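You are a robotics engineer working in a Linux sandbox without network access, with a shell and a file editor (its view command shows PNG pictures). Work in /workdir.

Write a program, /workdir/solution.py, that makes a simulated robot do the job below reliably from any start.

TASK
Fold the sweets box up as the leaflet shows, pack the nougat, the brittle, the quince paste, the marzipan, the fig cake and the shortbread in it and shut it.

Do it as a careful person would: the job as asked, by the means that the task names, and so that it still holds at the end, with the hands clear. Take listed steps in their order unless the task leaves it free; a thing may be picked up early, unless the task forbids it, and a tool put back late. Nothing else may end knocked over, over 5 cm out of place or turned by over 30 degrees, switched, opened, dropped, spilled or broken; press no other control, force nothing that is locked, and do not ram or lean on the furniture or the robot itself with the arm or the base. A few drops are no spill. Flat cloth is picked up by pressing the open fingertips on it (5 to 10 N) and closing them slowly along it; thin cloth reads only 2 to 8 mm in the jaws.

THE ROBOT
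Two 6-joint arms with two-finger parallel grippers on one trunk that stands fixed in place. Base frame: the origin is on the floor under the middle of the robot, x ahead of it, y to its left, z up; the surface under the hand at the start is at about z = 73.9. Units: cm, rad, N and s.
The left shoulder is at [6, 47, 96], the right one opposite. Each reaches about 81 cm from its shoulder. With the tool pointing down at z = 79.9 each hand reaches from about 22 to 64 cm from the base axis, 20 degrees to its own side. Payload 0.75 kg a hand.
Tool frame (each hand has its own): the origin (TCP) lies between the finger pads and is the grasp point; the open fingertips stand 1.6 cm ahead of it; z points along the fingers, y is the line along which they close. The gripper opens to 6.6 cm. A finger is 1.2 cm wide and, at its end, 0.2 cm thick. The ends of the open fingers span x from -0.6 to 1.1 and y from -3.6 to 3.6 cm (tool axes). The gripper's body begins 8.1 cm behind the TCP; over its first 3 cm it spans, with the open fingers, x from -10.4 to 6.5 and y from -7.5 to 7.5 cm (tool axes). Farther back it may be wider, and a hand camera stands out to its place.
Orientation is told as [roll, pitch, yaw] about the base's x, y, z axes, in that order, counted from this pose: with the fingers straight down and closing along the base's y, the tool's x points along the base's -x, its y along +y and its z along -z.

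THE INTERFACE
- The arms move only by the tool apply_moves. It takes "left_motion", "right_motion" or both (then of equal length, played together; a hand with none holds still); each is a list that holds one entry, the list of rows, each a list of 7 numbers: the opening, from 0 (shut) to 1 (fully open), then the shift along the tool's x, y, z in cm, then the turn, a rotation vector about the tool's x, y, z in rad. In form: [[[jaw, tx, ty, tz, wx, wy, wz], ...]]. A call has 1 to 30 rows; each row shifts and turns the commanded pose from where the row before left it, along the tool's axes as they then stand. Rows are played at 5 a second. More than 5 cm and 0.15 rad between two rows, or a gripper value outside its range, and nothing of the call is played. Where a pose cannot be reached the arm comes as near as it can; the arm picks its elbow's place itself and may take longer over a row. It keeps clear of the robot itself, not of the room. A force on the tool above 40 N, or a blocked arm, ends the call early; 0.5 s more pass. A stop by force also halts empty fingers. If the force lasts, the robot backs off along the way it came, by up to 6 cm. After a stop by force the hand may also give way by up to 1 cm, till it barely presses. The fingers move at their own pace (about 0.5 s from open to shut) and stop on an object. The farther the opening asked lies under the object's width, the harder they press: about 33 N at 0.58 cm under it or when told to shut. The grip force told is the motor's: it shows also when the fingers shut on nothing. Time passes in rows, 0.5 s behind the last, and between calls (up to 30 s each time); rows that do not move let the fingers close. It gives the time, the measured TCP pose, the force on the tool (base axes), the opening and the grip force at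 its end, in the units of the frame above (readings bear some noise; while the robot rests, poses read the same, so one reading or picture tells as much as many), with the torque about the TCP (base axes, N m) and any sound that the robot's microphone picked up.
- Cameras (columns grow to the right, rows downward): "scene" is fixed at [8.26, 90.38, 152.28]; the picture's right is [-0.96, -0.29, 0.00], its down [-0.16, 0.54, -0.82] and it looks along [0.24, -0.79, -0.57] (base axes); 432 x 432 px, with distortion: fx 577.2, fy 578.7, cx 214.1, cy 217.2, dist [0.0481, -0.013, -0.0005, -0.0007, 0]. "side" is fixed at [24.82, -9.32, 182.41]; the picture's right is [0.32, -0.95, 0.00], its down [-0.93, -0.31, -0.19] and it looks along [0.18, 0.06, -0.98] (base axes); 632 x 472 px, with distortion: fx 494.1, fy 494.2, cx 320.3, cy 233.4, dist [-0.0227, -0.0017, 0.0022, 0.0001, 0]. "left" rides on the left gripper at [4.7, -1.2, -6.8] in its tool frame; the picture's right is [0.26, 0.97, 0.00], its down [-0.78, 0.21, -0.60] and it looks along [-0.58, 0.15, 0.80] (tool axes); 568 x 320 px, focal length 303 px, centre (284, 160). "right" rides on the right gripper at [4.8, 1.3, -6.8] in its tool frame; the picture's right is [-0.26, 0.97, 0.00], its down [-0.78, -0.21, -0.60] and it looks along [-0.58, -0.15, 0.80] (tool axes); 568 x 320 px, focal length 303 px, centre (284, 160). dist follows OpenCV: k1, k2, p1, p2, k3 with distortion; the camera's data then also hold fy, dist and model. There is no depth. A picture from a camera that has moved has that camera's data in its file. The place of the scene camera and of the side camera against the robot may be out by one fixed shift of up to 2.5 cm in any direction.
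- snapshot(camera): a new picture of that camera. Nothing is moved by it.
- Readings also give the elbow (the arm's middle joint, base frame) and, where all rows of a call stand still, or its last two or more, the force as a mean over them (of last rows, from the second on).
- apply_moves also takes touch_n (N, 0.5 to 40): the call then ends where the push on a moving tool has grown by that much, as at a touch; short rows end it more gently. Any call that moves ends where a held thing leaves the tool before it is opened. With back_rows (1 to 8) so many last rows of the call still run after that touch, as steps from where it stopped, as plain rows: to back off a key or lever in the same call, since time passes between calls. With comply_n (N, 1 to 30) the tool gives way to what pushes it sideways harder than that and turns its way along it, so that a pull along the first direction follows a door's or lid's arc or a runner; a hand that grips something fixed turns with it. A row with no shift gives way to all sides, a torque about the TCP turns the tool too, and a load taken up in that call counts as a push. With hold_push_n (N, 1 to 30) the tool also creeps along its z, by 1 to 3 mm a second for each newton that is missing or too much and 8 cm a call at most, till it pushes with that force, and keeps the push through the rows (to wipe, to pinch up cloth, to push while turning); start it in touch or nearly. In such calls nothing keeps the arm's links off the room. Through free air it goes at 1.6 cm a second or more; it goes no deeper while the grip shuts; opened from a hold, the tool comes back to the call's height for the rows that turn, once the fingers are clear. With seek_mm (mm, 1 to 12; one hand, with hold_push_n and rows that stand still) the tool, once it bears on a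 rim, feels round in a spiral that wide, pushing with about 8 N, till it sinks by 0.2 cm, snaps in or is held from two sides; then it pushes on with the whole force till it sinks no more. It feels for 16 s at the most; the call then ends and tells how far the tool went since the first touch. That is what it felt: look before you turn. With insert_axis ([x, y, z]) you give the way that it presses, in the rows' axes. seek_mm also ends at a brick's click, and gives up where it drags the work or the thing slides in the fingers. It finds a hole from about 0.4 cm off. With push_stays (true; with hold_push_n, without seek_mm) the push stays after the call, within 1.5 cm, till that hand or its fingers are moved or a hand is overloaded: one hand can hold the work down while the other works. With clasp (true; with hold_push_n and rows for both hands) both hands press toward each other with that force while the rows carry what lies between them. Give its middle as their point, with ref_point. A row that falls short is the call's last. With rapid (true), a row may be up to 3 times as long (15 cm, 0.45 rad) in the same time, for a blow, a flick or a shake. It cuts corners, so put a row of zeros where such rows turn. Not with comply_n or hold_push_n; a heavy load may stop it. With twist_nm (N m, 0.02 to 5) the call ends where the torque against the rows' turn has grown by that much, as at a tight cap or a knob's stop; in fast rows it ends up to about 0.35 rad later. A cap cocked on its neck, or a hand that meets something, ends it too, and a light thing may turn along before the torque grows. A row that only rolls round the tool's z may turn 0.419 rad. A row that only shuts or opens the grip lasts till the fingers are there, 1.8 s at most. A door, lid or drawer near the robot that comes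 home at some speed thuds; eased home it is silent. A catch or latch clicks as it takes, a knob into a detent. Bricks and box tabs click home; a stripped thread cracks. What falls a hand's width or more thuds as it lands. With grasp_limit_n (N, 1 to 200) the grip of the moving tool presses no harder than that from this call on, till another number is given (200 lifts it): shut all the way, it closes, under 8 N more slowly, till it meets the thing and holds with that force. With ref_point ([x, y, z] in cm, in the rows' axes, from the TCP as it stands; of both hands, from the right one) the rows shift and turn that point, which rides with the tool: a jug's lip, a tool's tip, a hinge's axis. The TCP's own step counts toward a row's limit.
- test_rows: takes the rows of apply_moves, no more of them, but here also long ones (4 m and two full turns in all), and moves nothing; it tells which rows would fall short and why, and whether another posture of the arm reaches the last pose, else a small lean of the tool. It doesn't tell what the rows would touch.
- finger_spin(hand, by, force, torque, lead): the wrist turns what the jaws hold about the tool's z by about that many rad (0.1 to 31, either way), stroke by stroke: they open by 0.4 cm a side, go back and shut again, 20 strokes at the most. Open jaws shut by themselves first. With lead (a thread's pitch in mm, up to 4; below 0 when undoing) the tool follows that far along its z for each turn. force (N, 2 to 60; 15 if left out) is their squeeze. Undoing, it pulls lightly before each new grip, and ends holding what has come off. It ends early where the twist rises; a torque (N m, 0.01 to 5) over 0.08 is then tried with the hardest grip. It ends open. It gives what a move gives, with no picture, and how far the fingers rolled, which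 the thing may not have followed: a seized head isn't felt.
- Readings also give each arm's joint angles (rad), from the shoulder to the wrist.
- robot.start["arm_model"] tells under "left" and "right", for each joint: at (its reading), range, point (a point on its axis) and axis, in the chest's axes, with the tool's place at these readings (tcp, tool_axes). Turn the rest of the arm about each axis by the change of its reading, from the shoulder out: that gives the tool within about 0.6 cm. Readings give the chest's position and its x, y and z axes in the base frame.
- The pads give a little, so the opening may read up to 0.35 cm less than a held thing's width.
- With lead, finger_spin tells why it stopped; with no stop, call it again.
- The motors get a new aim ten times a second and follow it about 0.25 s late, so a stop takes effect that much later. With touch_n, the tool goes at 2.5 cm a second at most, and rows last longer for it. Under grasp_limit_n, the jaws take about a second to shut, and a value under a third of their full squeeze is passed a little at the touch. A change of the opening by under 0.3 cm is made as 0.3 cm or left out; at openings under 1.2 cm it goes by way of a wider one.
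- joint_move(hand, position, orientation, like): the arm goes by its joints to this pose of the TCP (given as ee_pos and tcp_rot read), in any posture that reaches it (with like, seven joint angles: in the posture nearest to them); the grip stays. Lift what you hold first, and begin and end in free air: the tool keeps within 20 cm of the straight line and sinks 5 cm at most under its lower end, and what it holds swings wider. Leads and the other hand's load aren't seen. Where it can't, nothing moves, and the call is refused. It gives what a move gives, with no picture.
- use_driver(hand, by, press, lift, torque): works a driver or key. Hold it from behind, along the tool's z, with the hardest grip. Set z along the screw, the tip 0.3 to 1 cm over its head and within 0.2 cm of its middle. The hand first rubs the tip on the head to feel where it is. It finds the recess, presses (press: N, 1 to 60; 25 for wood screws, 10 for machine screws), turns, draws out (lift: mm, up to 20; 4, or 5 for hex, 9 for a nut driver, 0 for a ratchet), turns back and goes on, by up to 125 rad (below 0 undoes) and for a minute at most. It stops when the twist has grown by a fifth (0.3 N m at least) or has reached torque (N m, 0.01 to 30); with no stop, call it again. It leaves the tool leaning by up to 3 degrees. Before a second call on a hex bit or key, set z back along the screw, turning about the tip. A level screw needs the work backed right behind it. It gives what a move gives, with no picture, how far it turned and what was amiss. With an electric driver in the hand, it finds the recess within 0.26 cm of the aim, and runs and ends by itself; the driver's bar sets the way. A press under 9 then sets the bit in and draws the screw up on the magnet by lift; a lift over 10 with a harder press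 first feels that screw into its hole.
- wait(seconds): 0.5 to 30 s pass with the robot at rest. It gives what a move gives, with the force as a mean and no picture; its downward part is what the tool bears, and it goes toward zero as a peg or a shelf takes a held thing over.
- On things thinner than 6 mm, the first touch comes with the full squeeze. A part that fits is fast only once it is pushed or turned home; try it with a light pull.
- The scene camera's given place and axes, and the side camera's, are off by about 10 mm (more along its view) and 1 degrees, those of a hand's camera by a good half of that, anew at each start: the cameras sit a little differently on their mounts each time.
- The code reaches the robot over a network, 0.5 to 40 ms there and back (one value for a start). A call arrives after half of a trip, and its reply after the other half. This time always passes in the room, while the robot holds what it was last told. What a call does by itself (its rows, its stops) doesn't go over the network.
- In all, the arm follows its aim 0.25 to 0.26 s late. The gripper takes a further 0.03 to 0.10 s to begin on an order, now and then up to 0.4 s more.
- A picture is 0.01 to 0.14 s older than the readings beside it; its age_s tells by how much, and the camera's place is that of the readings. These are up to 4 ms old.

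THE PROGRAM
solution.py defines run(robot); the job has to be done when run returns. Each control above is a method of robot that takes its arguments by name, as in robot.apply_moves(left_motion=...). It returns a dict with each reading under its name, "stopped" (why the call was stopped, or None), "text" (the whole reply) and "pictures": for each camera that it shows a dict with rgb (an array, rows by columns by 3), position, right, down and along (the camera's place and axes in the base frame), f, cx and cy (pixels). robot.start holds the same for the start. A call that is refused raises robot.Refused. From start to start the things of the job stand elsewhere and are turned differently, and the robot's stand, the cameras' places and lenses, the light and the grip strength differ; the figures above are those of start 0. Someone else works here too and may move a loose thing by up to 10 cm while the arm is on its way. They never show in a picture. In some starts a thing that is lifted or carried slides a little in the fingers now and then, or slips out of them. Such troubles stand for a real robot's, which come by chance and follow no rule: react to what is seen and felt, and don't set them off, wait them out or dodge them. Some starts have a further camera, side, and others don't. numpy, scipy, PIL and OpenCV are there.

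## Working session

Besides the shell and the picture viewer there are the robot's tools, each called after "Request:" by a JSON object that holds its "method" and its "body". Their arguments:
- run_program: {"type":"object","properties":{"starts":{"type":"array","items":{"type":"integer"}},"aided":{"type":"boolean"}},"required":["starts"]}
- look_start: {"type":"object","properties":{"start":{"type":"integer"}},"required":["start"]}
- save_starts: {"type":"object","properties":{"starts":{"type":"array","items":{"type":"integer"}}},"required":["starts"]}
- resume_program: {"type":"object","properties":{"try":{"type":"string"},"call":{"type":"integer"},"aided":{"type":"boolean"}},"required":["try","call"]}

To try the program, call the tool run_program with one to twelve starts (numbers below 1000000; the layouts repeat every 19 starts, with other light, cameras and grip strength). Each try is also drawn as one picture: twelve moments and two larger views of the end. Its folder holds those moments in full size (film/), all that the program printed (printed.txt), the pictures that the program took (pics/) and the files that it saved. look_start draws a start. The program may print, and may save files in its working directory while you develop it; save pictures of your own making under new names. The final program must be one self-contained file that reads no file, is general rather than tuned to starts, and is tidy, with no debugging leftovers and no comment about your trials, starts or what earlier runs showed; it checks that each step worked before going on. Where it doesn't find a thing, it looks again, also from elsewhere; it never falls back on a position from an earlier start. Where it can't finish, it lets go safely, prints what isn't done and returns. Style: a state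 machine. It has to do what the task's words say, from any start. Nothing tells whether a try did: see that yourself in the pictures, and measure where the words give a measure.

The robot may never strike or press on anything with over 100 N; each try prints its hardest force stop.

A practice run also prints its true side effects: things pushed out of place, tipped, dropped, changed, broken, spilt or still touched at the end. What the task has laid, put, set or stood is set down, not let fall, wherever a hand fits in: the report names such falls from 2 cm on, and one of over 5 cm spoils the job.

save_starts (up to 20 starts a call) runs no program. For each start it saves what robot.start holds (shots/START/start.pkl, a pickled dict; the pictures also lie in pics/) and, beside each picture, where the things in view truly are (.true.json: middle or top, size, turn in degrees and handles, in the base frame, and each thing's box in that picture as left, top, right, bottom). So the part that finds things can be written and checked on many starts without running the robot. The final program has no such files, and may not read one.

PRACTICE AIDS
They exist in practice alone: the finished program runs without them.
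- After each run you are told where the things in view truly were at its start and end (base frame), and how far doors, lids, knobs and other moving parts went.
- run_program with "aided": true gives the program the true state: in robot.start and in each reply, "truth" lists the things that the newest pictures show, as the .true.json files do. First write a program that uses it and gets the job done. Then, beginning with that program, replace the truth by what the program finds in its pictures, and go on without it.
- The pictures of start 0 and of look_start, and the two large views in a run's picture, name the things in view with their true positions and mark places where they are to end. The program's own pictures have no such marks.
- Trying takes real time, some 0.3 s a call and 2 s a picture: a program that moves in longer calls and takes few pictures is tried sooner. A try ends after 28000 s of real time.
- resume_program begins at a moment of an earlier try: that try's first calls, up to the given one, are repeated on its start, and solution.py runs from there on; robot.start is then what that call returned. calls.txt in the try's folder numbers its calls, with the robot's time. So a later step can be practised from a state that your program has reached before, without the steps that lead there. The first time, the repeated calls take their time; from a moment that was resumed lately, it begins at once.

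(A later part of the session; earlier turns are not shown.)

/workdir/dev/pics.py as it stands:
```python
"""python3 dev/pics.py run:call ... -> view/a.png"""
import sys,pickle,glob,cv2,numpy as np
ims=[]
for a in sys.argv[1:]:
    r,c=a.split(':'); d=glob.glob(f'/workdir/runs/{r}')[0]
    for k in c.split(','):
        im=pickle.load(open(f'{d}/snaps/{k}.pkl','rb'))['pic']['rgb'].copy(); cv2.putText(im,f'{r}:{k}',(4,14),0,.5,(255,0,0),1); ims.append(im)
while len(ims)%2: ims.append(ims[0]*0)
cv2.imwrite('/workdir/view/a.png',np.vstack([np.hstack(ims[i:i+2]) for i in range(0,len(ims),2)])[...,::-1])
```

Request:
{"method": "resume_program", "body": {"try": "093_start3", "call": 207, "aided": true}}

```text
start 3: the program ran to its end; ended at 558 s after 154 calls; force stops 0; side effects: none; picture: runs/098_start3/film.png
truly, at the start (base frame, cm): sweets box middle [36.7, -13.3, 74.0], turned 180.0 degrees; nougat middle [32.1, 12.3, 74.8], turned 1.0 degrees; sweets box inside top [36.7, -13.5, 74.2], turned 180.0 degrees; brittle middle [31.9, 22.7, 74.8], turned 2.0 degrees; quince paste middle [42.2, 12.4, 74.8], turned 9.0 degrees; marzipan middle [42.3, 19.7, 74.8], turned 23.0 degrees; fig cake middle [57.0, 9.4, 74.8], turned -31.0 degrees; shortbread middle [53.8, 22.6, 74.8], turned 1.0 degrees; sweets box left side middle [49.3, -13.3, 74.0], turned to 0.0 degrees (shut 90.0, open 0.0); sweets box front wall middle [36.7, -0.7, 74.0], turned to -0.0 degrees (shut 90.0, open 0.0); sweets box back wall middle [36.6, -25.9, 74.0], turned to -0.0 degrees (shut 90.0, open 0.0); sweets box wall top middle [36.7, 2.1, 74.0], turned to -0.0 degrees (shut 90.0, open 0.0); sweets box left front ear middle [49.3, -0.6, 74.0], turned to -0.0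 degrees (shut 90.0, open 0.0); sweets box right side middle [24.1, -13.3, 74.0], turned to 0.0 degrees (shut 90.0, open 0.0); sweets box left back ear middle [49.2, -25.9, 74.0], turned to 0.0 degrees (shut 90.0, open 0.0); sweets box inner wall middle [36.7, 4.8, 74.0], turned to 0.0 degrees (shut 90.0, open 0.0)
truly, at the end (base frame, cm): sweets box middle [33.6, -14.4, 74.0], turned -166.0 degrees; nougat middle [32.1, 12.3, 74.8], turned 1.0 degrees; sweets box inside top [33.6, -14.5, 74.2], turned -166.0 degrees; brittle middle [31.9, 22.7, 74.8], turned 2.0 degrees; quince paste middle [42.2, 12.4, 74.8], turned 9.0 degrees; fig cake middle [57.0, 9.4, 74.8], turned -31.0 degrees; shortbread middle [53.8, 22.6, 74.8], turned 1.0 degrees; sweets box wall top middle [31.2, -4.8, 78.9], turned to 92.3 degrees (shut 90.0, open 0.0); sweets box front wall middle [31.2, -4.5, 76.5], turned to 89.4 degrees (shut 90.0, open 0.0); sweets box inner wall middle [31.3, -5.2, 76.5], turned to 86.9 degrees (shut 90.0, open 0.0); sweets box left front ear middle [38.3, -3.1, 76.5], turned to 89.6 degrees (shut 90.0, open 0.0); sweets box right lid wing middle [29.2, -41.0, 76.9], turned to 62.6 degrees (shut 90.0, open 0.0); sweets box right front ear middle [24.2, -6.5, 76.5], turned to 89.6 degrees (shut 90.0, open 0.0); sweets box lid middle [39.4, -38.0, 75.2], turned to -26.8 degrees (shut 90.0, open 0.0); sweets box lid flap middle [42.1, -49.3, 74.3], turned to -1.1 degrees (shut 90.0, open 0.0); sweets box left lid wing middle [50.8, -35.6, 75.2], turned to 0.6 degrees (shut 90.0, open 0.0)
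truly, parts that move: sweets box left side turns from 90 (shut) to 0 (open) degrees: 0 at the start, 0 to 89.6 on the way, 89.6 at the end; sweets box front wall turns from 90 (shut) to 0 (open) degrees: -0 at the start, -0 to 90.6 on the way, 89.4 at the end; sweets box back wall turns from 90 (shut) to 0 (open) degrees: -0 at the start, -0.1 to 25.1 on the way, 22.9 at the end; sweets box wall top turns from 90 (shut) to 0 (open) degrees: -0 at the start, -0 to 94.1 on the way, 92.3 at the end; sweets box left front ear turns from 90 (shut) to 0 (open) degrees: -0 at the start, -0 to 102.3 on the way, 89.6 at the end; sweets box right side turns from 90 (shut) to 0 (open) degrees: 0 at the start, 0 to 89.6 on the way, 89.6 at the end; sweets box left back ear turns from 90 (shut) to 0 (open) degrees: 0 at the start, 0 to 90.8 on the way, 90.7 at the end; sweets box inner wall turns from 90 (shut) to 0 (open) degrees: 0 at the start, 0 to 110.1 on the way, 86.9 at the end
('lift_wing', 1): the right hand cannot reach [ 52.7 -45.    6.4]
('lift_wing', 1): the right hand cannot reach
```

```bash
cd /workdir; sed -n '/=== (.curl/,$p' runs/098_start3/dbg.txt | cut -c1-190 | grep -v "picture.rise\|hover.trim\|hover.rise\|jump.swing"
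```

```text
=== ('curl',) call 217 sim 345 real 46 at 16:36:19 pics 1
   fit 219 q0.83 n176 d7.4 x=38.1 y=-24.9 y=-0.5 fw=5.2 iw=1.5 | TRUE [38.5, -24.8] 0.0 t0 ns=80 nfe=80 nbe=92 fs=79 ffe=81
   fit 221 q0.86 n190 d4.0 x=38.2 y=-24.9 y=-0.5 fw=2.2 iw=0.9 | TRUE [38.5, -24.8] 0.0 t0 bw=25 ns=80 nfe=80 nbe=92 fs=79 ffe=81
224 353s pinch.hover r[-11.2  -0.9   7.2]e[0.2 0.1 0.2] F[0 0 1] j3.94 
227 357s take_side.pinch r[-10.4  -1.    2.3]e[0.1 0.  0.2] F[-2 -2  3] j0.19 
228 359s curl.take_side r[-10.3  -1.1   2.7]e[0.1 0.  0.2] F[ 4  4 -2] j0.19 
229 359s take_side.trim r[-10.4  -1.2   2.6]e[ 0. -0.  0.] F[1 1 2] j0.19 
232 362s hover.hover l[-3.3 21.   5.5]e[-0.3 -0.2 -0.1] F[-1  2  1] j6.6 
235 365s _run_code.curl r[-10.4  -1.    8. ]e[-0.2 -0.  -0.1] F[ 0 -1 -5] j0.19 
236 367s _run_code.curl l[-2.8 15.8  4. ]e[ 0.2  0.1 -0.1] F[-4  5  3] j6.6 
237 368s _run_code.curl r[-10.3  -1.1   3.3]e[-0.  -0.1  0.2] F[1 1 3] j0.19 
238 370s curl.release r[-10.4  -0.9  10.1]e[ 0.   0.1 -0. ] F[ 1  0 -4] j3.97 
241 375s hold_floor.hover r[-2.2 -2.5  4.4]e[-0.2 -0.  -0.2] F[ 1 -1  2] j0.0 
243 377s curl.hold_floor r[-2.1 -2.5  0.7]e[-0.1  0.   0.2] F[-3  0 18] j0.0 
244 378s curl.hold_floor r[-2.1 -2.5  0.7]e[-0.1  0.   0.2] F[-4  1 17] j0.0 
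245 383s _run_code.curl l[-6.  42.7 19. ]e[-0.  -0.   0.5] F[ 4 -2 -3] j6.6 
246 384s _run_code.curl r[-1.9 -2.4  0.8]e[0.1 0.1 0.2] F[-2 -1  6] j0.0 
   fit 249 q0.85 n182 d3.4 x=38.8 y=-25.1 y=-0.6 fw=35.3 iw=-3.7 | TRUE [39.4, -25.1] 0.0 t0 fw=33 wt=1 iw=1 bw=23 ns=78 nfe=81 nbe=92 fs=77 ffe=80
=== ('crease',) call 249 sim 388 real 139 at 16:37:52 pics 4
252 392s pinch.hover r[-0.1 17.9  7.9]e[-0.1 -0.  -0.2] F[-5 -7  1] j4.5 
255 396s crease.pinch r[-0.3 15.3  3.4]e[-0.3 -0.6 -0.7] F[6 9 0] j0.19 
256 403s _run_code.crease r[-1.4 12.3  1. ]e[-1.4 -1.5 -1.7] F[-4 -5  9] j0.19 
257 406s _run_code.crease r[-1.4 12.4  1. ]e[-1.4 -1.5 -1.7] F[-5 -3  9] j0.19 
258 410s _run_code.crease r[-5.2 25.5  3.8]e[-0.2 -0.7 -0.7] F[-4 -6  0] j0.19 
259 411s crease.trim r[-5.2 26.   4.2]e[-0.2 -0.2 -0.3] F[-4 -6  1] j0.19 
260 412s crease.release r[-5.  24.8 11.6]e[ 0.  -0.  -0.8] F[-1  0 -3] j2.98 
   fit 263 q0.84 n225 d1.6 x=34.2 y=-13.9 y=-0.7 fw=22.2 iw=75.5 | TRUE [34.5, -13.7] 0.0 t0 fw=19 wt=49 iw=27 ns=78 nfe=81 nbe=92 fs=77 ffe=80
=== ('roll_in',) call 263 sim 415 real 193 at 16:38:47 pics 5
266 420s hold_floor.hover r[-1.8 -2.6  4.6]e[ 0.2 -0.1  0.1] F[0 0 2] j0.0 
268 422s roll_in.hold_floor r[-2.  -2.6  0.7]e[ 0.  -0.1  0.2] F[ 2  2 12] j0.0 
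269 423s roll_in.hold_floor r[-2.  -2.6  0.7]e[ 0.  -0.1  0.2] F[ 1  4 18] j0.0 
271 425s roll_in.hover l[-2.9 13.9  3.9]e[ 0.1 -0.1  0. ] F[-2  3  3] j6.6 
274 432s _run_code.roll_in l[-3.3  8.9  5.3]e[-0.3  0.1  0.2] F[-2  5  8] j3.72 
275 433s _run_code.roll_in l[-3.2  9.4  4.9]e[-0.2  0.6 -0.3] F[-2  4  9] j3.72 
276 434s _run_code.roll_in l[-3.3  9.7  3.9]e[-0.3  1.  -0.9] F[-1  2  6] j3.75 
277 436s _run_code.roll_in l[-3.3 10.2  2.3]e[-0.3  1.2 -1.5] F[-2  3  6] j3.25 
278 437s _run_code.roll_in l[-3.7  9.6  1.3]e[-0.7  0.3 -0.7] F[ 0 -5  8] j2.73 
279 438s _run_code.roll_in l[-4.1  9.2  0.2]e[-1.1 -0.1 -0.9] F[ 0 -7 14] j2.73 
280 443s _run_code.roll_in l[-3.4 10.   2.4]e[-0.4  0.3 -0.6] F[ 4 -8  0] j0.81 
281 444s _run_code.roll_in r[ 2.6 -2.7  8.4]e[-0.4 -0.2 -0.2] F[ 0  1 -4] j0.0 
282 448s _run_code.roll_in r[ 5.7 11.3  7. ]e[-0.3  0.  -0.1] F[-3 -3  2] j0.0 
283 448s roll_in.trim r[ 6.  11.3  7.1]e[-0.  -0.  -0.1] F[-2 -2  2] j0.0 
284 450s roll_in.press r[ 6.1 11.   5.3]e[ 0.1 -0.3 -0. ] F[ 1  3 17] j0.0 
285 452s _run_code.roll_in r[ 6.  10.8  5.3]e[ 0.  -0.5 -0.1] F[ 2  7 28] j0.0 
286 453s _run_code.roll_in r[ 6.  10.7  5.2]e[-0.  -0.6 -0.1] F[ 3  7 34] j0.0 
287 454s _run_code.roll_in l[-3.4  9.9  2.6]e[-0.4  0.1 -0.4] F[-3  1 -6] j1.36  heard: click, click
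288 456s _run_code.roll_in l[-3.4  9.9  2.6]e[-0.4  0.1 -0.4] F[-5  8 -4] j0.93 
289 458s _run_code.roll_in r[ 6.   3.4 19.2]e[ 0.   0.1 -0.2] F[ 4  3 -2] j0.0 
290 460s roll_in.release l[-3.2 10.   9.3]e[-0.2  0.2 -0.7] F[ 1 -1 -2] j4.03 
291 462s _run_code.roll_in l[-3.5 25.6 13.8]e[-0.3 -0.1 -0.2] F[ 4 -5  0] j4.03 
   fit 294 q0.88 n273 d0.3 x=34.3 y=-13.7 y=-2.3 fw=84.2 | TRUE [34.6, -13.8] -2.0 t0 fw=90 wt=80 iw=99 ns=89 nfe=90 nbe=92 fs=89 ffe=90
=== ('click',) call 294 sim 465 real 314 at 16:40:47 pics 6
297 469s hover.hover l[-1.   9.1  7.5]e[-0.   0.4  0.1] F[-2  4  3] j0.0 
300 472s click.press l[-1.   8.7  5.1]e[-0.1  0.  -0.3] F[-1  1 16] j0.0 
301 473s _run_code.click l[-1.   8.8  5.1]e[-0.1  0.2 -0.3] F[ 2 -3 21] j0.0 
302 474s _run_code.click l[-1.   8.9  5. ]e[-0.1  0.2 -0.4] F[ 1 -4 29] j0.0 
303 476s _run_code.click l[-1.   8.9  5. ]e[-0.1  0.3 -0.4] F[ 3 -4 34] j0.0 
304 478s _run_code.click l[-0.9 12.5 10.1]e[ 0.  -0.1 -0.3] F[ 2 -4 -4] j0.0 
305 479s _run_code.click l[-1.3 24.6 14.5]e[ 0.1 -0.1  0.1] F[ 2 -2 -2] j0.0 
=== ('shift', 'far', (33, -14.5, 14)) call 305 sim 479 real 341 at 16:41:14 pics 6
   fit 307 q0.83 n185 d0.2 x=34.3 y=-13.5 y=-3.1 | TRUE [34.6, -13.7] -2.0 t0 fw=89 wt=92 iw=87 l=-2 nfe=90 ffe=90
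310 486s pinch.hover r[10.  -1.3  7.1]e[-0.  -0.3 -0. ] F[2 2 2] j4.0 
313 490s take_side.pinch r[10.1 -1.   2. ]e[-0.   0.  -0.1] F[-1 -2  5] j0.19 
314 492s shift.take_side r[8.8 0.9 2.3]e[-0.  -0.1 -0.3] F[-3 -4 -1] j0.19 
315 493s take_side.trim r[8.7 1.  2.4]e[-0.1  0.  -0.2] F[ 0  0 -3] j0.19 
316 495s shift.release r[10.4 -0.9  9.2]e[-0.1  0.1 -0.3] F[ 0  0 -3] j3.97 
   fit 319 q0.81 n187 d0.2 x=33.0 y=-14.4 y=12.7 | TRUE [33.4, -14.4] 14.0 t0 fw=89 wt=92 iw=87 l=-3 nfe=90 ffe=90
=== ('lift_wing', -1) call 319 sim 499 real 381 at 16:41:54 pics 8
321 502s hover.hover l[-0.1  8.7  7.9]e[-0.1 -0.   0. ] F[-2  4  2] j0.0 
324 505s hold_down.press l[0.1 8.8 5. ]e[ 0.   0.1 -0.4] F[ 0 -2 14] j0.0 
   fit 326 q0.91 n220 d3.0 x=32.8 y=-14.4 y=13.8 bw=24.1 l=-3.6 nw=-0.6 | TRUE [33.4, -14.4] 14.0 t0 fw=89 wt=92 iw=87 ns=89 nfe=90 fs=89 ffe=90
329 510s pinch.hover r[-11.5 -33.6   9.6]e[ 0.1 -0.2  0.5] F[-2  2  2] j4.99 
332 514s lift_wing.pinch r[-11.  -28.1   7.1]e[ 0.1  0.1 -0.1] F[ 2 -3  2] j0.19 
333 520s _run_code.lift_wing r[ -9.4 -27.8   8. ]e[-0.5 -0.1 -0.3] F[-6 -3  0] j0.34 
334 523s _run_code.lift_wing r[-10.  -28.    8.3]e[ 0.3 -0.2 -0.2] F[ 3 -4 -4] j0.25 
335 525s lift_wing.release r[-10.4 -33.1  10.7]e[-0.   0.1 -0.2] F[-1  1 -2] j3.04 
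=== ('lift_wing', 1) call 335 sim 525 real 447 at 16:43:00 pics 9
   fit 338 q0.54 n114 d7.4 x=33.1 y=-14.7 y=13.2 bw=26.2 l=-11.5 fw=8.1 | TRUE [33.8, -14.7] 14.0 t6 fw=89 wt=92 iw=87 l=-30 ns=90 nfe=90 nw=63 fs=90 ffe=90
   fit 338 q0.54 n113 d8.6 x=33.1 y=-14.7 y=13.1 bw=25.3 l=-11.6 fw=8.7 | TRUE [33.8, -14.7] 14.0 t6 fw=89 wt=92 iw=87 l=-30 ns=90 nfe=90 nw=63 fs=90 ffe=90
   fit 340 q0.73 n193 d3.8 x=33.3 y=-14.5 y=12.8 bw=24.5 l=-13.4 fw=8.1 | TRUE [33.8, -14.7] 14.0 t5 fw=89 wt=92 iw=87 f=-2 ns=90 nfe=90 nw=63 fs=90 ffe=90
!!! ('lift_wing', 1): the right hand cannot reach [ 52.7 -45.    6.4]
343 536s let_go.rise r[  9.3 -33.3  23.2]e[ 0.1  0.3 -0.8] F[ 8 -2 -1] j4.99 
344 536s let_go.swing r[  9.3 -33.2  23.2] F[ 0  0 -2] j4.99 
345 539s let_go.unhold l[ 2.6 20.3 14.6]e[ 0.2 -0.2  0.3] F[ 3 -3 -2] j0.0 
346 540s let_go.rise l[ 2.6 20.5 20.2]e[0.1 0.  0.2] F[ 1  1 -2] j0.0 
347 540s let_go.swing l[ 2.5 20.5 20.2] F[0 0 1] j0.0 
=== ('lift_wing', 1) call 347 sim 540 real 483 at 16:43:36 pics 11
   fit 350 q0.93 n211 d3.0 x=33.0 y=-14.4 y=13.9 bw=25.1 l=-28.9 fw=-0.8 | TRUE [33.6, -14.4] 14.0 t0 fw=89 wt=92 iw=87 l=-27 f=-1 nfe=90 nw=63 ffe=90
352 548s hover.hover l[0.  8.7 7.9]e[ 0. -0.  0.] F[-2  4  2] j0.0 
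353 549s hold_down.press l[0.1 8.7 5. ]e[ 0.   0.  -0.4] F[ 1 -1 16] j0.0 
   fit 355 q0.91 n193 d3.0 x=33.1 y=-14.6 y=13.9 bw=27.2 l=-31.4 fw=-3.0 | TRUE [33.6, -14.4] 14.0 t0 fw=89 wt=92 iw=87 ns=90 nfe=90 nbe=92 fs=90 ffe=90 fbe=91
!!! ('lift_wing', 1): the right hand cannot reach
356 552s let_go.release r[ -4.  -27.9  22.4]e[-0.1  0.1 -0.3] F[-4  0 -2] j6.6 
357 552s let_go.rise r[ -4.  -27.9  23.8]e[-0.1  0.2 -0.2] F[ 0 -2 -3] j6.6 
358 553s let_go.swing r[ -4.  -27.9  23.9] F[-1 -1 -1] j6.6 
359 556s let_go.unhold l[ 3.1 20.6 14.6]e[0.2 0.1 0.2] F[ 3 -3 -3] j0.0 
360 557s let_go.rise l[ 3.  20.5 20.1]e[ 0.1 -0.   0.1] F[ 1 -1 -2] j0.0 
361 558s let_go.swing l[ 2.9 20.5 20.1] F[ 0 -1  0] j0.0 
=== ('lift_wing', 1) call 361 sim 558 real 515 at 16:44:08 pics 13
=== end call 361 sim 558 real 515 at 16:44:08
```

```bash
cd /workdir; grep -E "^(32[5-9]|33[0-9]|34[0-3]) " runs/098_start3/dbg.txt | cut -c1-150; python3 dev/pics.py 098_start3:326,338,340,350; ls runs/098_start3/film
```

```text
325 506s jump.swing r[ -4.5 -30.1  26.2] F[-4  0 -2] j6.57 
327 508s hover.rise r[ -4.8 -30.1  26.2]e[-0.  -0.   0.1] F[-4  0 -1] j4.99 
328 509s jump.swing r[-11.4 -33.5  17.6] F[ 1 -1  1] j4.99 
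329 510s pinch.hover r[-11.5 -33.6   9.6]e[ 0.1 -0.2  0.5] F[-2  2  2] j4.99 
330 511s hover.trim r[-11.3 -33.5   9. ]e[ 0.2 -0.1 -0.1] F[ 0 -1  1] j4.99 
331 512s hover.trim r[-11.5 -33.4   9.1]e[ 0. -0. -0.] F[ 2 -1 -4] j4.99 
332 514s lift_wing.pinch r[-11.  -28.1   7.1]e[ 0.1  0.1 -0.1] F[ 2 -3  2] j0.19 
333 520s _run_code.lift_wing r[ -9.4 -27.8   8. ]e[-0.5 -0.1 -0.3] F[-6 -3  0] j0.34 
334 523s _run_code.lift_wing r[-10.  -28.    8.3]e[ 0.3 -0.2 -0.2] F[ 3 -4 -4] j0.25 
335 525s lift_wing.release r[-10.4 -33.1  10.7]e[-0.   0.1 -0.2] F[-1  1 -2] j3.04 
336 526s picture.rise r[-10.4 -33.2  21.5]e[-0.   0.  -0.2] F[ 0  0 -4] j6.6 
337 528s jump.swing r[ -4.1 -28.1  22.5] F[ 1  1 -3] j6.6 
339 530s jump.swing r[ -8.2 -30.9  22.7] F[4 1 0] j6.6 
341 531s hover.rise r[ -8.1 -30.9  22.6]e[-0.1  0.2  0. ] F[3 0 1] j4.99 
342 534s jump.swing r[ 12.1 -33.7  13.1] F[-7  2  1] j4.99 
343 536s let_go.rise r[  9.3 -33.3  23.2]e[ 0.1  0.3 -0.8] F[ 8 -2 -1] j4.99 
00_324s.png
01_342s.png
02_360s.png
03_383s.png
04_405s.png
05_432s.png
06_432s.png
07_456s.png
08_481s.png
09_507s.png
10_534s.png
11_558s.png
```

View /workdir/view/a.png

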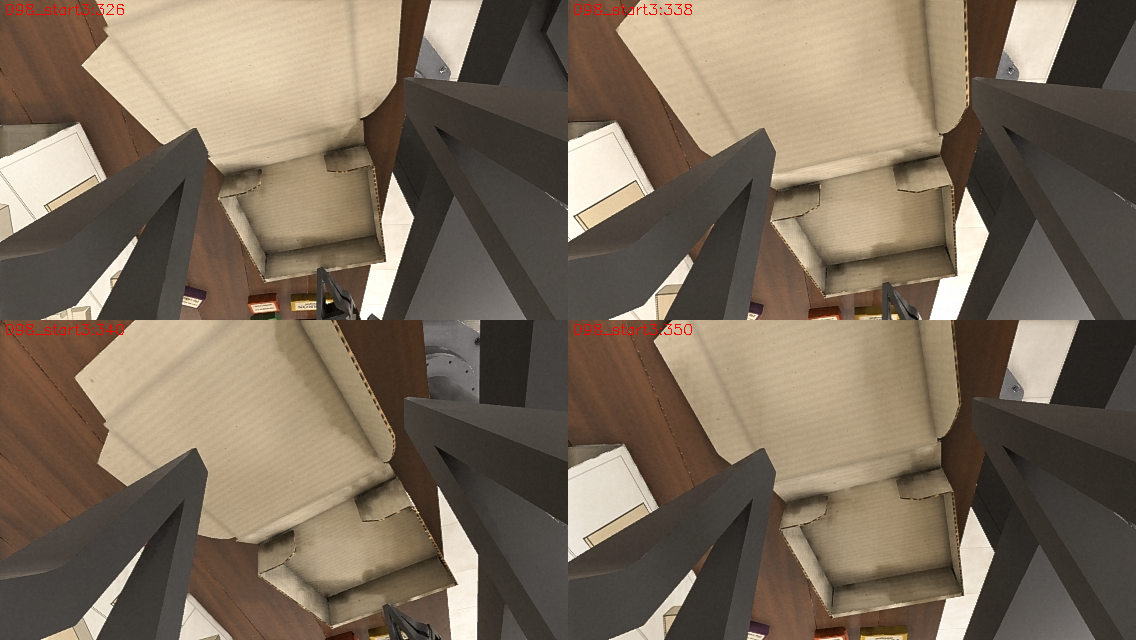

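```bash
cd /workdir; grep -n "^def \|^class " dev/lid.py | cut -c1-120; grep -n -A8 "^def lid_up\|^def lidup\|^def raise_lid\|^def floor_pin\|^def hold" dev/lid.py | cut -c1-300 | head -60; for r in 084 085 088 089 090; do echo "# $r"; sed -n 4,12p runs/${r}_start17/solution.py | cut -c1-260; done
```

```text
2:def front(b,h,u=0,z=2.2,sg=None):
11:def grab(b,h,at):
13:def slide(b,h,at,goal,yaw,up=.2):
18:def tip(b,goal,yaw,top=88,hold=3):
22:class Lid:
32:def lidnow(b): return b.truth.get('back wall',{}).get('now',0),b.truth.get('lid',{}).get('now',0)
33:def best(h,way):
35:def reach(h,w,jaw,d=7):
38:def leave(h,jaw=3,d=6):
41:def lift_part(b,sd,tau,top,t,r=1.2,be=None):
46:def press_part(b,sd,a0,t,top=138,hold=6,r=3.0,be=None,end=25):
54:def centre(G,yaw,u=0): return A(G)-(Rz(rad(yaw))@[u,9.85,0])[:2]
55:def sweep_at(b,psi,be=None,s=15,la0=10,**k):
58:def lstate(b,r=None):
61:def raise_lid(b,top=110):
65:def press_part(b,sd,a0,t,top=140,hold=6,r=2.6,end=0):
77:def lid_up(b,a0,top=88):
81:def click(b,u=-1):
88:def shut(b):
94:def lidnow(b):
96:def lstate(b,r=None,cams=('scene','side')):
100:def vblock(b,u=0):
106:def lidnow(b):
110:def lstate(b,r=None,cams=('scene','side')):
114:def azim(h,p): return unit((A(p)-h.arm.pt[1])*[1,1,0])
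115:def click(b,u=-1):
122:def tip(b,goal,yaw,top=80,hold=3):
131:def shut(b):
146:def press_part(b,sd,a0,t,top=139,hold=6,r=2.8,be=None):
159:def lid_up(b,a0,top=88):
163:def tip(b,goal,yaw,top=84,hold=3):
170:def lidnow(b): return _lidnow(b) if 'lid' in b.truth or 'lid flap' in b.truth else (21,9)
171:def shut(b):
188:def shut(b):
207:def shut(b):
226:def turn_ear(b,sd,fb,a0,e0=0,r=3.6,d=4.4,top=166,hold=4):
233:def pack(b,n):
251:def rake(b):
256:def shut(b):
61:def raise_lid(b,top=110):
62-    h=b.R; be,la=lidnow(b); p0=be+la; w=sweep_at(b,p0-9,la0=la); V=b.B[:,1]; h.rise(22,jaw=0)
63-    h.jump(w['p']-9*V+14*UP,w['R']); h.path([dict(p=w['p']-9*V+1*UP),w])
64-    lstate(b,h.path([sweep_at(b,a,la0=la) for a in np.linspace(p0,top,14)]))
65-def press_part(b,sd,a0,t,top=140,hold=6,r=2.6,end=0):
66-    h=b.R; F=Lid(b,0); out=[]; see=lambda g:out.append((g,h.opening(),round(h.force()[2]),round(h.pose()[0][2]-TZ,2),b.ang(PART[sd])))
67-    over=lambda sg:[F.at(sd,a,r,t,0,sg,f=-max(0,2+4*(a-100)/40)*UP,m=F.axis(sd)*.25*(a-a0)/(top-a0)) for a in np.linspace(a0,top,11)]
68-    sg=best(h,over); h.rise(11); reach(h,over(sg)[0],3.5,5); see('grip')
69-    if h.opening()<.1: raise Unreach('missed')
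--
77:def lid_up(b,a0,top=88):
78-    h=b.R; way=lambda sg:[Lid(b,x).at(0,a0-(a0-62)*x/top,2.4,0,0,sg) for x in np.linspace(0,top,13)]
79-    sg=best(h,way); h.rise(11); reach(h,way(sg)[0],3.5,5); o=h.opening(); h.path(way(sg)+[dict(n=10)]); lstate(b)
80-    h.path([Lid(b,x).at(0,a0,2.4,0,0,sg) for x in (60,45,32)]); leave(h,3,5); h.rise(26); lstate(b)
81-def click(b,u=-1):
82-    h=b.L; V=b.B[:,1]; K=Blade(h,-V,56,0); t=b.W(u,8.7,5.25)
83-    h.path([dict(p=h.p+[0,4,4],jaw=0)]); h.path([K.at(t+2*UP)]); h.trim(); h.path([K.at(t,n=3),K.at(t,-4*UP,n=2)])
84-    for P in (19,26,30):
85-        r=h.path([K.at(t,-P*UP,n=3)]); lstate(b,r)
--
159:def lid_up(b,a0,top=88):
160-    h=b.R; way=lambda sg:[Lid(b,x*.8,x*.2).at(0,a0-(a0-62)*x/top,2.4,0,0,sg) for x in np.linspace(0,top,13)]
161-    sg=best(h,way); h.rise(11); reach(h,way(sg)[0],3.5,5); o=h.opening(); h.path(way(sg)+[dict(n=10)]); lstate(b)
162-    h.path([Lid(b,x*.6,x*.4).at(0,a0,2.4,0,0,sg) for x in (60,45,32)]); leave(h,3,5); h.rise(26); lstate(b)
163-def tip(b,goal,yaw,top=84,hold=3):
164-    h=b.R; at=front(b,h,z=1.4); grab(b,h,at); c,B=b.c.copy(),b.B.copy(); U=B[:,0]
165-    def w(a):
166-        x=at(c,B,a*.9,m=U*.17*min(1,a/20),f=O); return dict(x,p=x['p']+.6*UP,R=at(c,B,a)['R'])
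167-    h.path([w(a) for a in np.linspace(5,top,13)]+[dict(n=5*hold)]); b.snap('scene'); print('tipped',h.opening(),h.force().round(),b.state())
# 084
def run(robot):
    b=Bot(robot,17); L=b.L; R=b.R; L.jaw=0; R.jaw=0
    try:
        L.path([dict(p=L.p+2*UP)]); R.path([dict(p=R.p+[3,-12,3])]); lstate(b); shut(b)
    except (Unreach,robot.Refused) as e: print('FAIL',e)
    finally: b.snap('scene'); b.snap('right'); print(b.state()); b.save()
# 085
def run(robot):
    b=Bot(robot,17); L=b.L; R=b.R; L.jaw=0; R.jaw=0
    try:
        L.path([dict(p=L.p+[0,2,2])]); R.path([dict(p=R.p+[2,-3,12]),dict(p=R.p+[4,-14,17])]); lstate(b); lid.lidnow=lambda b,f=lidnow:f(b) if 'lid' in b.truth else (6,21); shut(b)
    except (Unreach,robot.Refused) as e: print('FAIL',e)
    finally: b.snap('scene'); b.snap('right'); print(b.state()); b.save()
# 088
def run(robot):
    b=Bot(robot,17); L=b.L; R=b.R; L.jaw=0; R.jaw=0
    try:
        L.path([dict(p=L.p+[0,2,2])]); R.path([dict(p=R.p+[2,-3,12]),dict(p=R.p+[4,-14,17])]); lstate(b); lid.lidnow=lambda b,f=lidnow:f(b) if 'lid' in b.truth or R.jaw>3 else (6,21)
        t=b.W(0,8.8,5.25); K=Blade(L,azim(L,t),56,0); L.path([dict(f=O),K.at(t+2.5*UP,jaw=0)]); L.trim(); L.path([K.at(t,n=3),K.at(t,-4*UP,n=2),K.at(t,-13*UP,n=2)])
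        turn_ear(b,1,-1,89,78); turn_ear(b,-1,-1,89,82); shut(b)
    except (Unreach,robot.Refused) as e: print('FAIL',e)
    finally: b.snap('scene'); b.snap('right'); print(b.state()); b.save()
# 089
def run(robot):
    b=Bot(robot,17); L=b.L; R=b.R; L.jaw=0; R.jaw=0
    try:
        L.path([dict(p=L.p+[0,2,2])]); R.path([dict(p=R.p+[2,-3,12]),dict(p=R.p+[4,-14,17])]); lstate(b); lid.lidnow=lambda b,f=lidnow:f(b) if 'lid' in b.truth or R.jaw>3 else (6,21)
        turn_ear(b,1,-1,89,78); turn_ear(b,-1,-1,89,82); R.rise(24); R.path([dict(p=b.W(0,-20,24))]); b.snap('side'); b.snap('scene')
        for n in SW:
            pack(b,n)
        shut(b)
    except (Unreach,robot.Refused) as e: print('FAIL',e)
# 090
def run(robot):
    b=Bot(robot,17); L=b.L; R=b.R; L.jaw=0; R.jaw=0
    try:
        L.path([dict(p=L.p+[0,2,2])]); R.path([dict(p=R.p+[2,-3,12]),dict(p=R.p+[4,-14,17])]); lstate(b); lid.lidnow=lambda b,f=lidnow:f(b) if 'lid' in b.truth or R.jaw>3 else (6,21)
        t=b.W(0,8.8,5.25); K=Blade(L,azim(L,t),56,0); L.path([dict(f=O),K.at(t+2.5*UP,jaw=0)]); L.trim(); L.path([K.at(t,n=3),K.at(t,-4*UP,n=2),K.at(t,-13*UP,n=2)])
        turn_ear(b,1,-1,89,78); turn_ear(b,-1,-1,89,82); L.path([dict(f=O,n=2),dict(p=L.p+4*UP)]); R.rise(24); R.path([dict(p=b.W(0,-20,24))]); b.snap('side'); b.snap('scene')
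        for n in SW:
            pack(b,n)
        shut(b)
```

```bash
cd /workdir; for r in 078 079 080 081 082 083; do echo "# $r"; sed -n 3,14p runs/${r}_start17/solution.py | grep -v "except\|finally\|try:" | cut -c1-330; cut -c1-260 runs/${r}_start17/printed.txt | head -14; done 2>&1 | head -120
```

```text
# 078
def run(robot):
    b=Bot(robot,17); L=b.L; R=b.R; G=(30.5,-5); L.jaw=0; R.jaw=0
    def look(): b.snap('scene'); b.snap('right')
        look(); L.path([dict(p=L.p+[0,15,8])]); tip(b,centre(G,25),25)
        R.path([dict(p=R.p+[8,-8,14])]); look(); at=front(b,L,z=2); grab(b,L,at); look(); be=lidnow(b); print(be,b.state())
        lift_part(b,-1,55,122,14,be=be); slide(b,L,at,centre(G,6),6); look()
        lift_part(b,1,62,122,14,be=be); slide(b,L,at,centre(G,12),12); look()
        press_part(b,0,0,0,be=be); look()
        press_part(b,1,64,11)
        slide(b,L,at,centre(G,20),20); look()
        press_part(b,-1,64,11)
tipped 0.19 [0. 0. 2.] [33.4, -24.9, 83.2] -177.0 39 wt=91 fw=89 iw=88 rfe=90 lfe=90 lbe=77? ls=89? rs=89 rbe=81 bw=15
tip [34.7, -13.9, 74.1] -155.0 0 wt=91 fw=89 iw=88 rfe=90 lfe=90 lbe=77? ls=89 rs=90 rbe=81
[34.6, -13.8, 74.1] -155.0 0 wt=91 fw=90 iw=90 rfe=90 lfe=90 lbe=77 ls=89 rs=90 rbe=81?
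Traceback (most recent call last):
  File "solution.py", line 8, in run
    R.path([dict(p=R.p+[8,-8,14])]); look(); at=front(b,L,z=2); grab(b,L,at); look(); be=lidnow(b); print(be,b.state())
                                                                                         ~~~~~~^^^
  File "/workdir/dev/lid.py", line 107, in lidnow
    n=max((n for n in ('lid','lid flap') if n in b.truth),key=lambda n:b.when[n]); t=b.truth[n]; p=b.B.T@(A(t['pivot'])-b.c); v,z=-10.15-p[1],p[2]-.15
ValueError: max() iterable argument is empty
# 079
def run(robot):
    b=Bot(robot,17); L=b.L; R=b.R; G=(30.5,-5); L.jaw=0; R.jaw=0
    def look(): b.snap('scene'); b.snap('right')
        look(); L.path([dict(p=L.p+[0,15,8])]); tip(b,centre(G,25),25)
        R.path([dict(p=R.p+[8,-8,14])]); look(); at=front(b,L,z=2); grab(b,L,at); look(); be=lidnow(b); print(be,b.state())
        lift_part(b,-1,55,122,14,be=be); slide(b,L,at,centre(G,6),6); look()
        lift_part(b,1,62,122,14,be=be); slide(b,L,at,centre(G,12),12); look()
        press_part(b,0,0,0,be=be); look()
        press_part(b,1,64,11)
        slide(b,L,at,centre(G,20),20); look()
        press_part(b,-1,64,11)
tipped 0.93 [0. 0. 5.] [34.2, -20.1, 85.0] 180.0 78 wt=74 fw=90 iw=106 lfe=90 lbe=88 ls=88 rs=89 bw=66
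tip [34.6, -14.3, 74.0] -156.0 0 wt=73 fw=90 iw=106 lfe=90? lbe=78 ls=88 rs=89 bw=20 rbe=81
(21, 9) [34.6, -14.1, 74.1] -156.0 0 wt=73 fw=90 iw=107 lfe=90? lbe=78 ls=88 rs=89 bw=20 rbe=81
lift -1 ('grip', 0.19, 0.2) ('top', 0.21, 121.3) ('rest', 2.99, 64.8) [34.7, -14.1, 74.0] -156.0 0 wt=73? fw=90? iw=107? lfe=90? lbe=78? ls=88? rs=89? bw=20? rbe=81? rlw=65? lf=-1? l=12?
FAIL jump right [ 51.59 -45.35  86.56] 0.55 [-13.53  66.14  36.4   43.57 126.43 150.92]
[32.2, -14.4, 74.1] -172.0 0 wt=73 fw=90 iw=107 lfe=90? lbe=78 ls=88 rs=89 bw=20? rbe=81? rlw=65? lf=-1 l=12
# 080
def run(robot):
    b=Bot(robot,17); L=b.L; R=b.R; G=(30.5,-5); L.jaw=0; be=(20,10)
    def look(): b.snap('scene'); b.snap('right')
        look(); click(b); L.path([dict(p=L.p+[0,3,6])]); look(); at=front(b,L,z=2); grab(b,L,at); slide(b,L,at,centre(G,14),14); look(); print(b.state())
        lift_part(b,-1,76,126,14,be=be); lift_part(b,1,80,128,14,be=be); look()
        press_part(b,0,0,0,be=be); look()
        press_part(b,1,64,9.5); look()
        press_part(b,-1,64,11); look()
        release(b,L,3,7.5); lstate(b); L.path([dict(p=L.p+[0,4,4],jaw=0)])
        t=b.W(0,0,.3); K=Blade(L,azim(L,t),30,0); L.jump(**K.at(t+9*UP)); L.path([K.at(t+3*UP)]); L.trim(); L.path([K.at(t,n=3),K.at(t,-8*UP,n=2)])
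        lid_up(b,92); L.path([K.at(t,n=2),K.at(t+9*UP)]); shut(b)
l [-1.   8.7  5.3] [-1.  2. 14.] r [ 3.8 -0.6 26.2] [ 1.  1. -2.] [ 34.6 -14.3] 24 be=21 la=9 wt=73 rbe=81 lbe=78 []
l [-1.1  8.7  5.2] [ 2. -5. 21.] r [ 3.8 -0.6 26.2] [ 1.  1. -1.] [ 34.6 -14.3] 24 be=21 la=9 wt=77 rbe=81 lbe=78 []
l [-1.1  8.7  5.2] [ 1. -4. 29.] r [ 3.8 -0.7 26.3] [ 1.  2. -1.] [ 34.6 -14.2] 24 be=21 la=9 wt=83 rbe=81 lbe=78 []
[33.3, -14.3, 74.1] -164.0 0 wt=84 fw=90 ls=89 iw=96 lbe=78 rs=89 rbe=81 bw=18
lift -1 ('grip', 0.19, 0.2) ('top', 0.3, 118.2) ('rest', 3.01, 62.7) [33.4, -14.2, 74.1] -165.0 0 wt=80? fw=90? ls=89? iw=101? lbe=78? rs=89? rbe=81? bw=18? rlw=63? lf=1? l=1?
lift 1 ('grip', 0.0, 1.6) ('top', 0.0, 1.4) ('rest', 3.01, 1.4) [32.6, -14.4, 74.0] -167.0 0 wt=79? fw=90? ls=89? iw=101? lbe=78? rs=89? rbe=81? bw=18? rlw=63? lf=1? l=1? llw=1?
FAIL missed
[32.6, -14.5, 74.0] -167.0 0 wt=79 fw=90 ls=89 iw=101 lbe=78? rs=89 rbe=81? bw=18? rlw=63? lf=1 l=1 llw=1? lfe=90
# 081
def run(robot):
    b=Bot(robot,17); L=b.L; R=b.R; G=(30.5,-5); L.jaw=0
    def look(): b.snap('scene'); b.snap('side'); b.snap('right')
        R.path([dict(jaw=5),dict(p=R.p+[0,-3,0])]); R.path([dict(p=R.p+[0,-3,12])]); look(); release(b,L,3,7.5); L.path([dict(p=L.p+[0,4,4],jaw=0)])
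        t=b.W(0,1,.3); K=Blade(L,azim(L,t),30,0)
        def pin(): L.jump(**K.at(t+9*UP)); L.path([K.at(t+3*UP)]); L.trim(); L.path([K.at(t,n=3),K.at(t,-12*UP,n=2)]); look()
        pin(); print(lidnow(b)); lift_part(b,1,84,130,14.5,r=1.9); look(); print(lidnow(b))
        press_part(b,0,0,0,be=lidnow(b)); look()
        press_part(b,1,63,9.5); look()
        press_part(b,-1,63,11); look()
        lid_up(b,92); L.path([K.at(t,n=2),K.at(t+9*UP)]); look(); click(b); shut(b)
(15.671725504841211, 0.0)
FAIL jump right [ 53.08 -47.61  81.57] 0.57 [-21.15  69.99  45.22  56.04 116.49 139.97]
[32.6, -14.4, 74.0] -167.0 0 iw=101 fw=90 wt=78 lfe=90? ls=89 rs=89 lf=1 lbe=78 rbe=81 bw=15
# 082
import lid
def run(robot):
    b=Bot(robot,17); L=b.L; R=b.R; L.jaw=0
        lstate(b); R.path([dict(jaw=0)]); K,t=thumb(b,5.5,11.2,64)
        for i in range(2): L.path([dict(jaw=1.3,n=4)])
        fstate(b); release(b,L,3,7.5); fstate(b); R.path([K.at(t,n=3),K.at(t+4*UP-2*b.B[:,1])]); R.rise(26); lstate(b)
        click(b); shut(b)
l [-0.   9.7  2.3] [-1.  4.  4.] r [ -0.  -27.1  26. ] [ 1. -0. -3.] [ 33.1 -14.7] 14 be=7 la=22 lf=81 wt=72 rbe=82 lbe=78 
FAIL it found no way there; nothing moved
[33.1, -14.7, 74.0] -166.0 0 iw=108 wt=72 fw=90 ls=88 rs=88 lf=81 lbe=78 rbe=82
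# 083
import lid
def run(robot):
    b=Bot(robot,17); L=b.L; R=b.R; L.jaw=0
        lstate(b); R.path([dict(jaw=0)]); K,t=thumb(b,8,11.2,58)
        for i in range(2): L.path([dict(jaw=1.3,n=4)])
        fstate(b); release(b,L,3,7.5); fstate(b); R.path([K.at(t,n=3),K.at(t+4*UP-2*b.B[:,1])]); R.rise(26); lstate(b)
        click(b); shut(b)
l [-0.   9.7  2.3] [-1.  4.  4.] r [ -0.  -27.1  26. ] [ 1. -0. -3.] [ 33.1 -14.7] 14 be=7 la=22 lf=81 wt=72 rbe=82 lbe=78 
l [0.1 9.7 2.3] [-1.  1.  4.] r [ 8.7 10.8  5.6] [ 1. -5.  8.] 0.85 fw=90 wt=72 iw=108 rs=88 ls=88 []
l [0.1 9.7 2.3] [-2. -0.  4.] r [ 8.6 10.4  5.1] [ 3.  1. 16.] 0.83 fw=90 wt=72 iw=108 rs=88 ls=88 []
l [0.1 9.7 2.2] [-5.  2. -1.] r [ 8.6 10.3  5. ] [ 5.  4. 28.] 0.85 fw=90 wt=72 iw=108 rs=88 ls=88 []
l [0.1 9.7 2.3] [ 1. -3.  3.] r [ 8.5 10.4  5. ] [-1. -0. -1.] 0.86 fw=90 wt=74 iw=106 rs=89 ls=88 ['stopped in row 3 (right hand): the arm was blocked (hand on the other arm); the ']
l [-0.1  9.8  2.3] [-1.  5.  0.] r [ 8.6 10.4  5. ] [-1. -1. -0.] 1.26 fw=90 wt=74 iw=105 rs=89 ls=88 
l [ 0.  10.   6.7] [ 0. -1. -3.] r [ 8.6 10.4  5. ] [-2. -1.  0.] 2.96 fw=90 wt=74 iw=105 rs=89 ls=88 
l [-0.2  8.7 10.4] [ 1. -2.  1.] r [ 6.6 10.7 11.6] [ 2.  2. -1.] [ 33.4 -15.3] 18 be=-7 la=40 lf=81? wt=74 rbe=82 lbe=78 
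l [-1.2  8.5  5.2] [ 0. -4. 21.] r [ 6.4 10.9 11.4] [1. 0. 0.] [ 33.4 -15.3] 18 be=-7 la=40 lf=81? wt=76 rbe=82 lbe=78 []
l [-1.2  8.6  5. ] [ 1. -3. 31.] r [ 6.4 10.8 11.4] [1. 0. 0.] [ 33.4 -15.2] 18 be=-6 la=38 lf=81? wt=90 rbe=82 lbe=78 []
l [-0.3  8.8  5.1] [ 0. -4. 13.] r [ 6.3 10.6 11.4] [ 0. -0. -0.] [ 33.4 -15. ] 18 be=-3 la=34 lf=81? wt=89 rbe=82 lbe=78 
l [-0.5 -0.3  3.2] [-1.  0.  1.] r [ -0.7 -20.2   4.5] [ 4. -1. -5.] [30.5 -5.1] 19 be=19 la=34 rlw=93 lf=81? wt=88 rbe=82? lbe=78? []
FAIL box moved
[30.5, -5.1, 74.0] -161.0 0 iw=91 wt=88 fw=89 ls=89 rs=89 lf=81? lbe=78? rbe=82? bw=19 l=34 rlw=93
```

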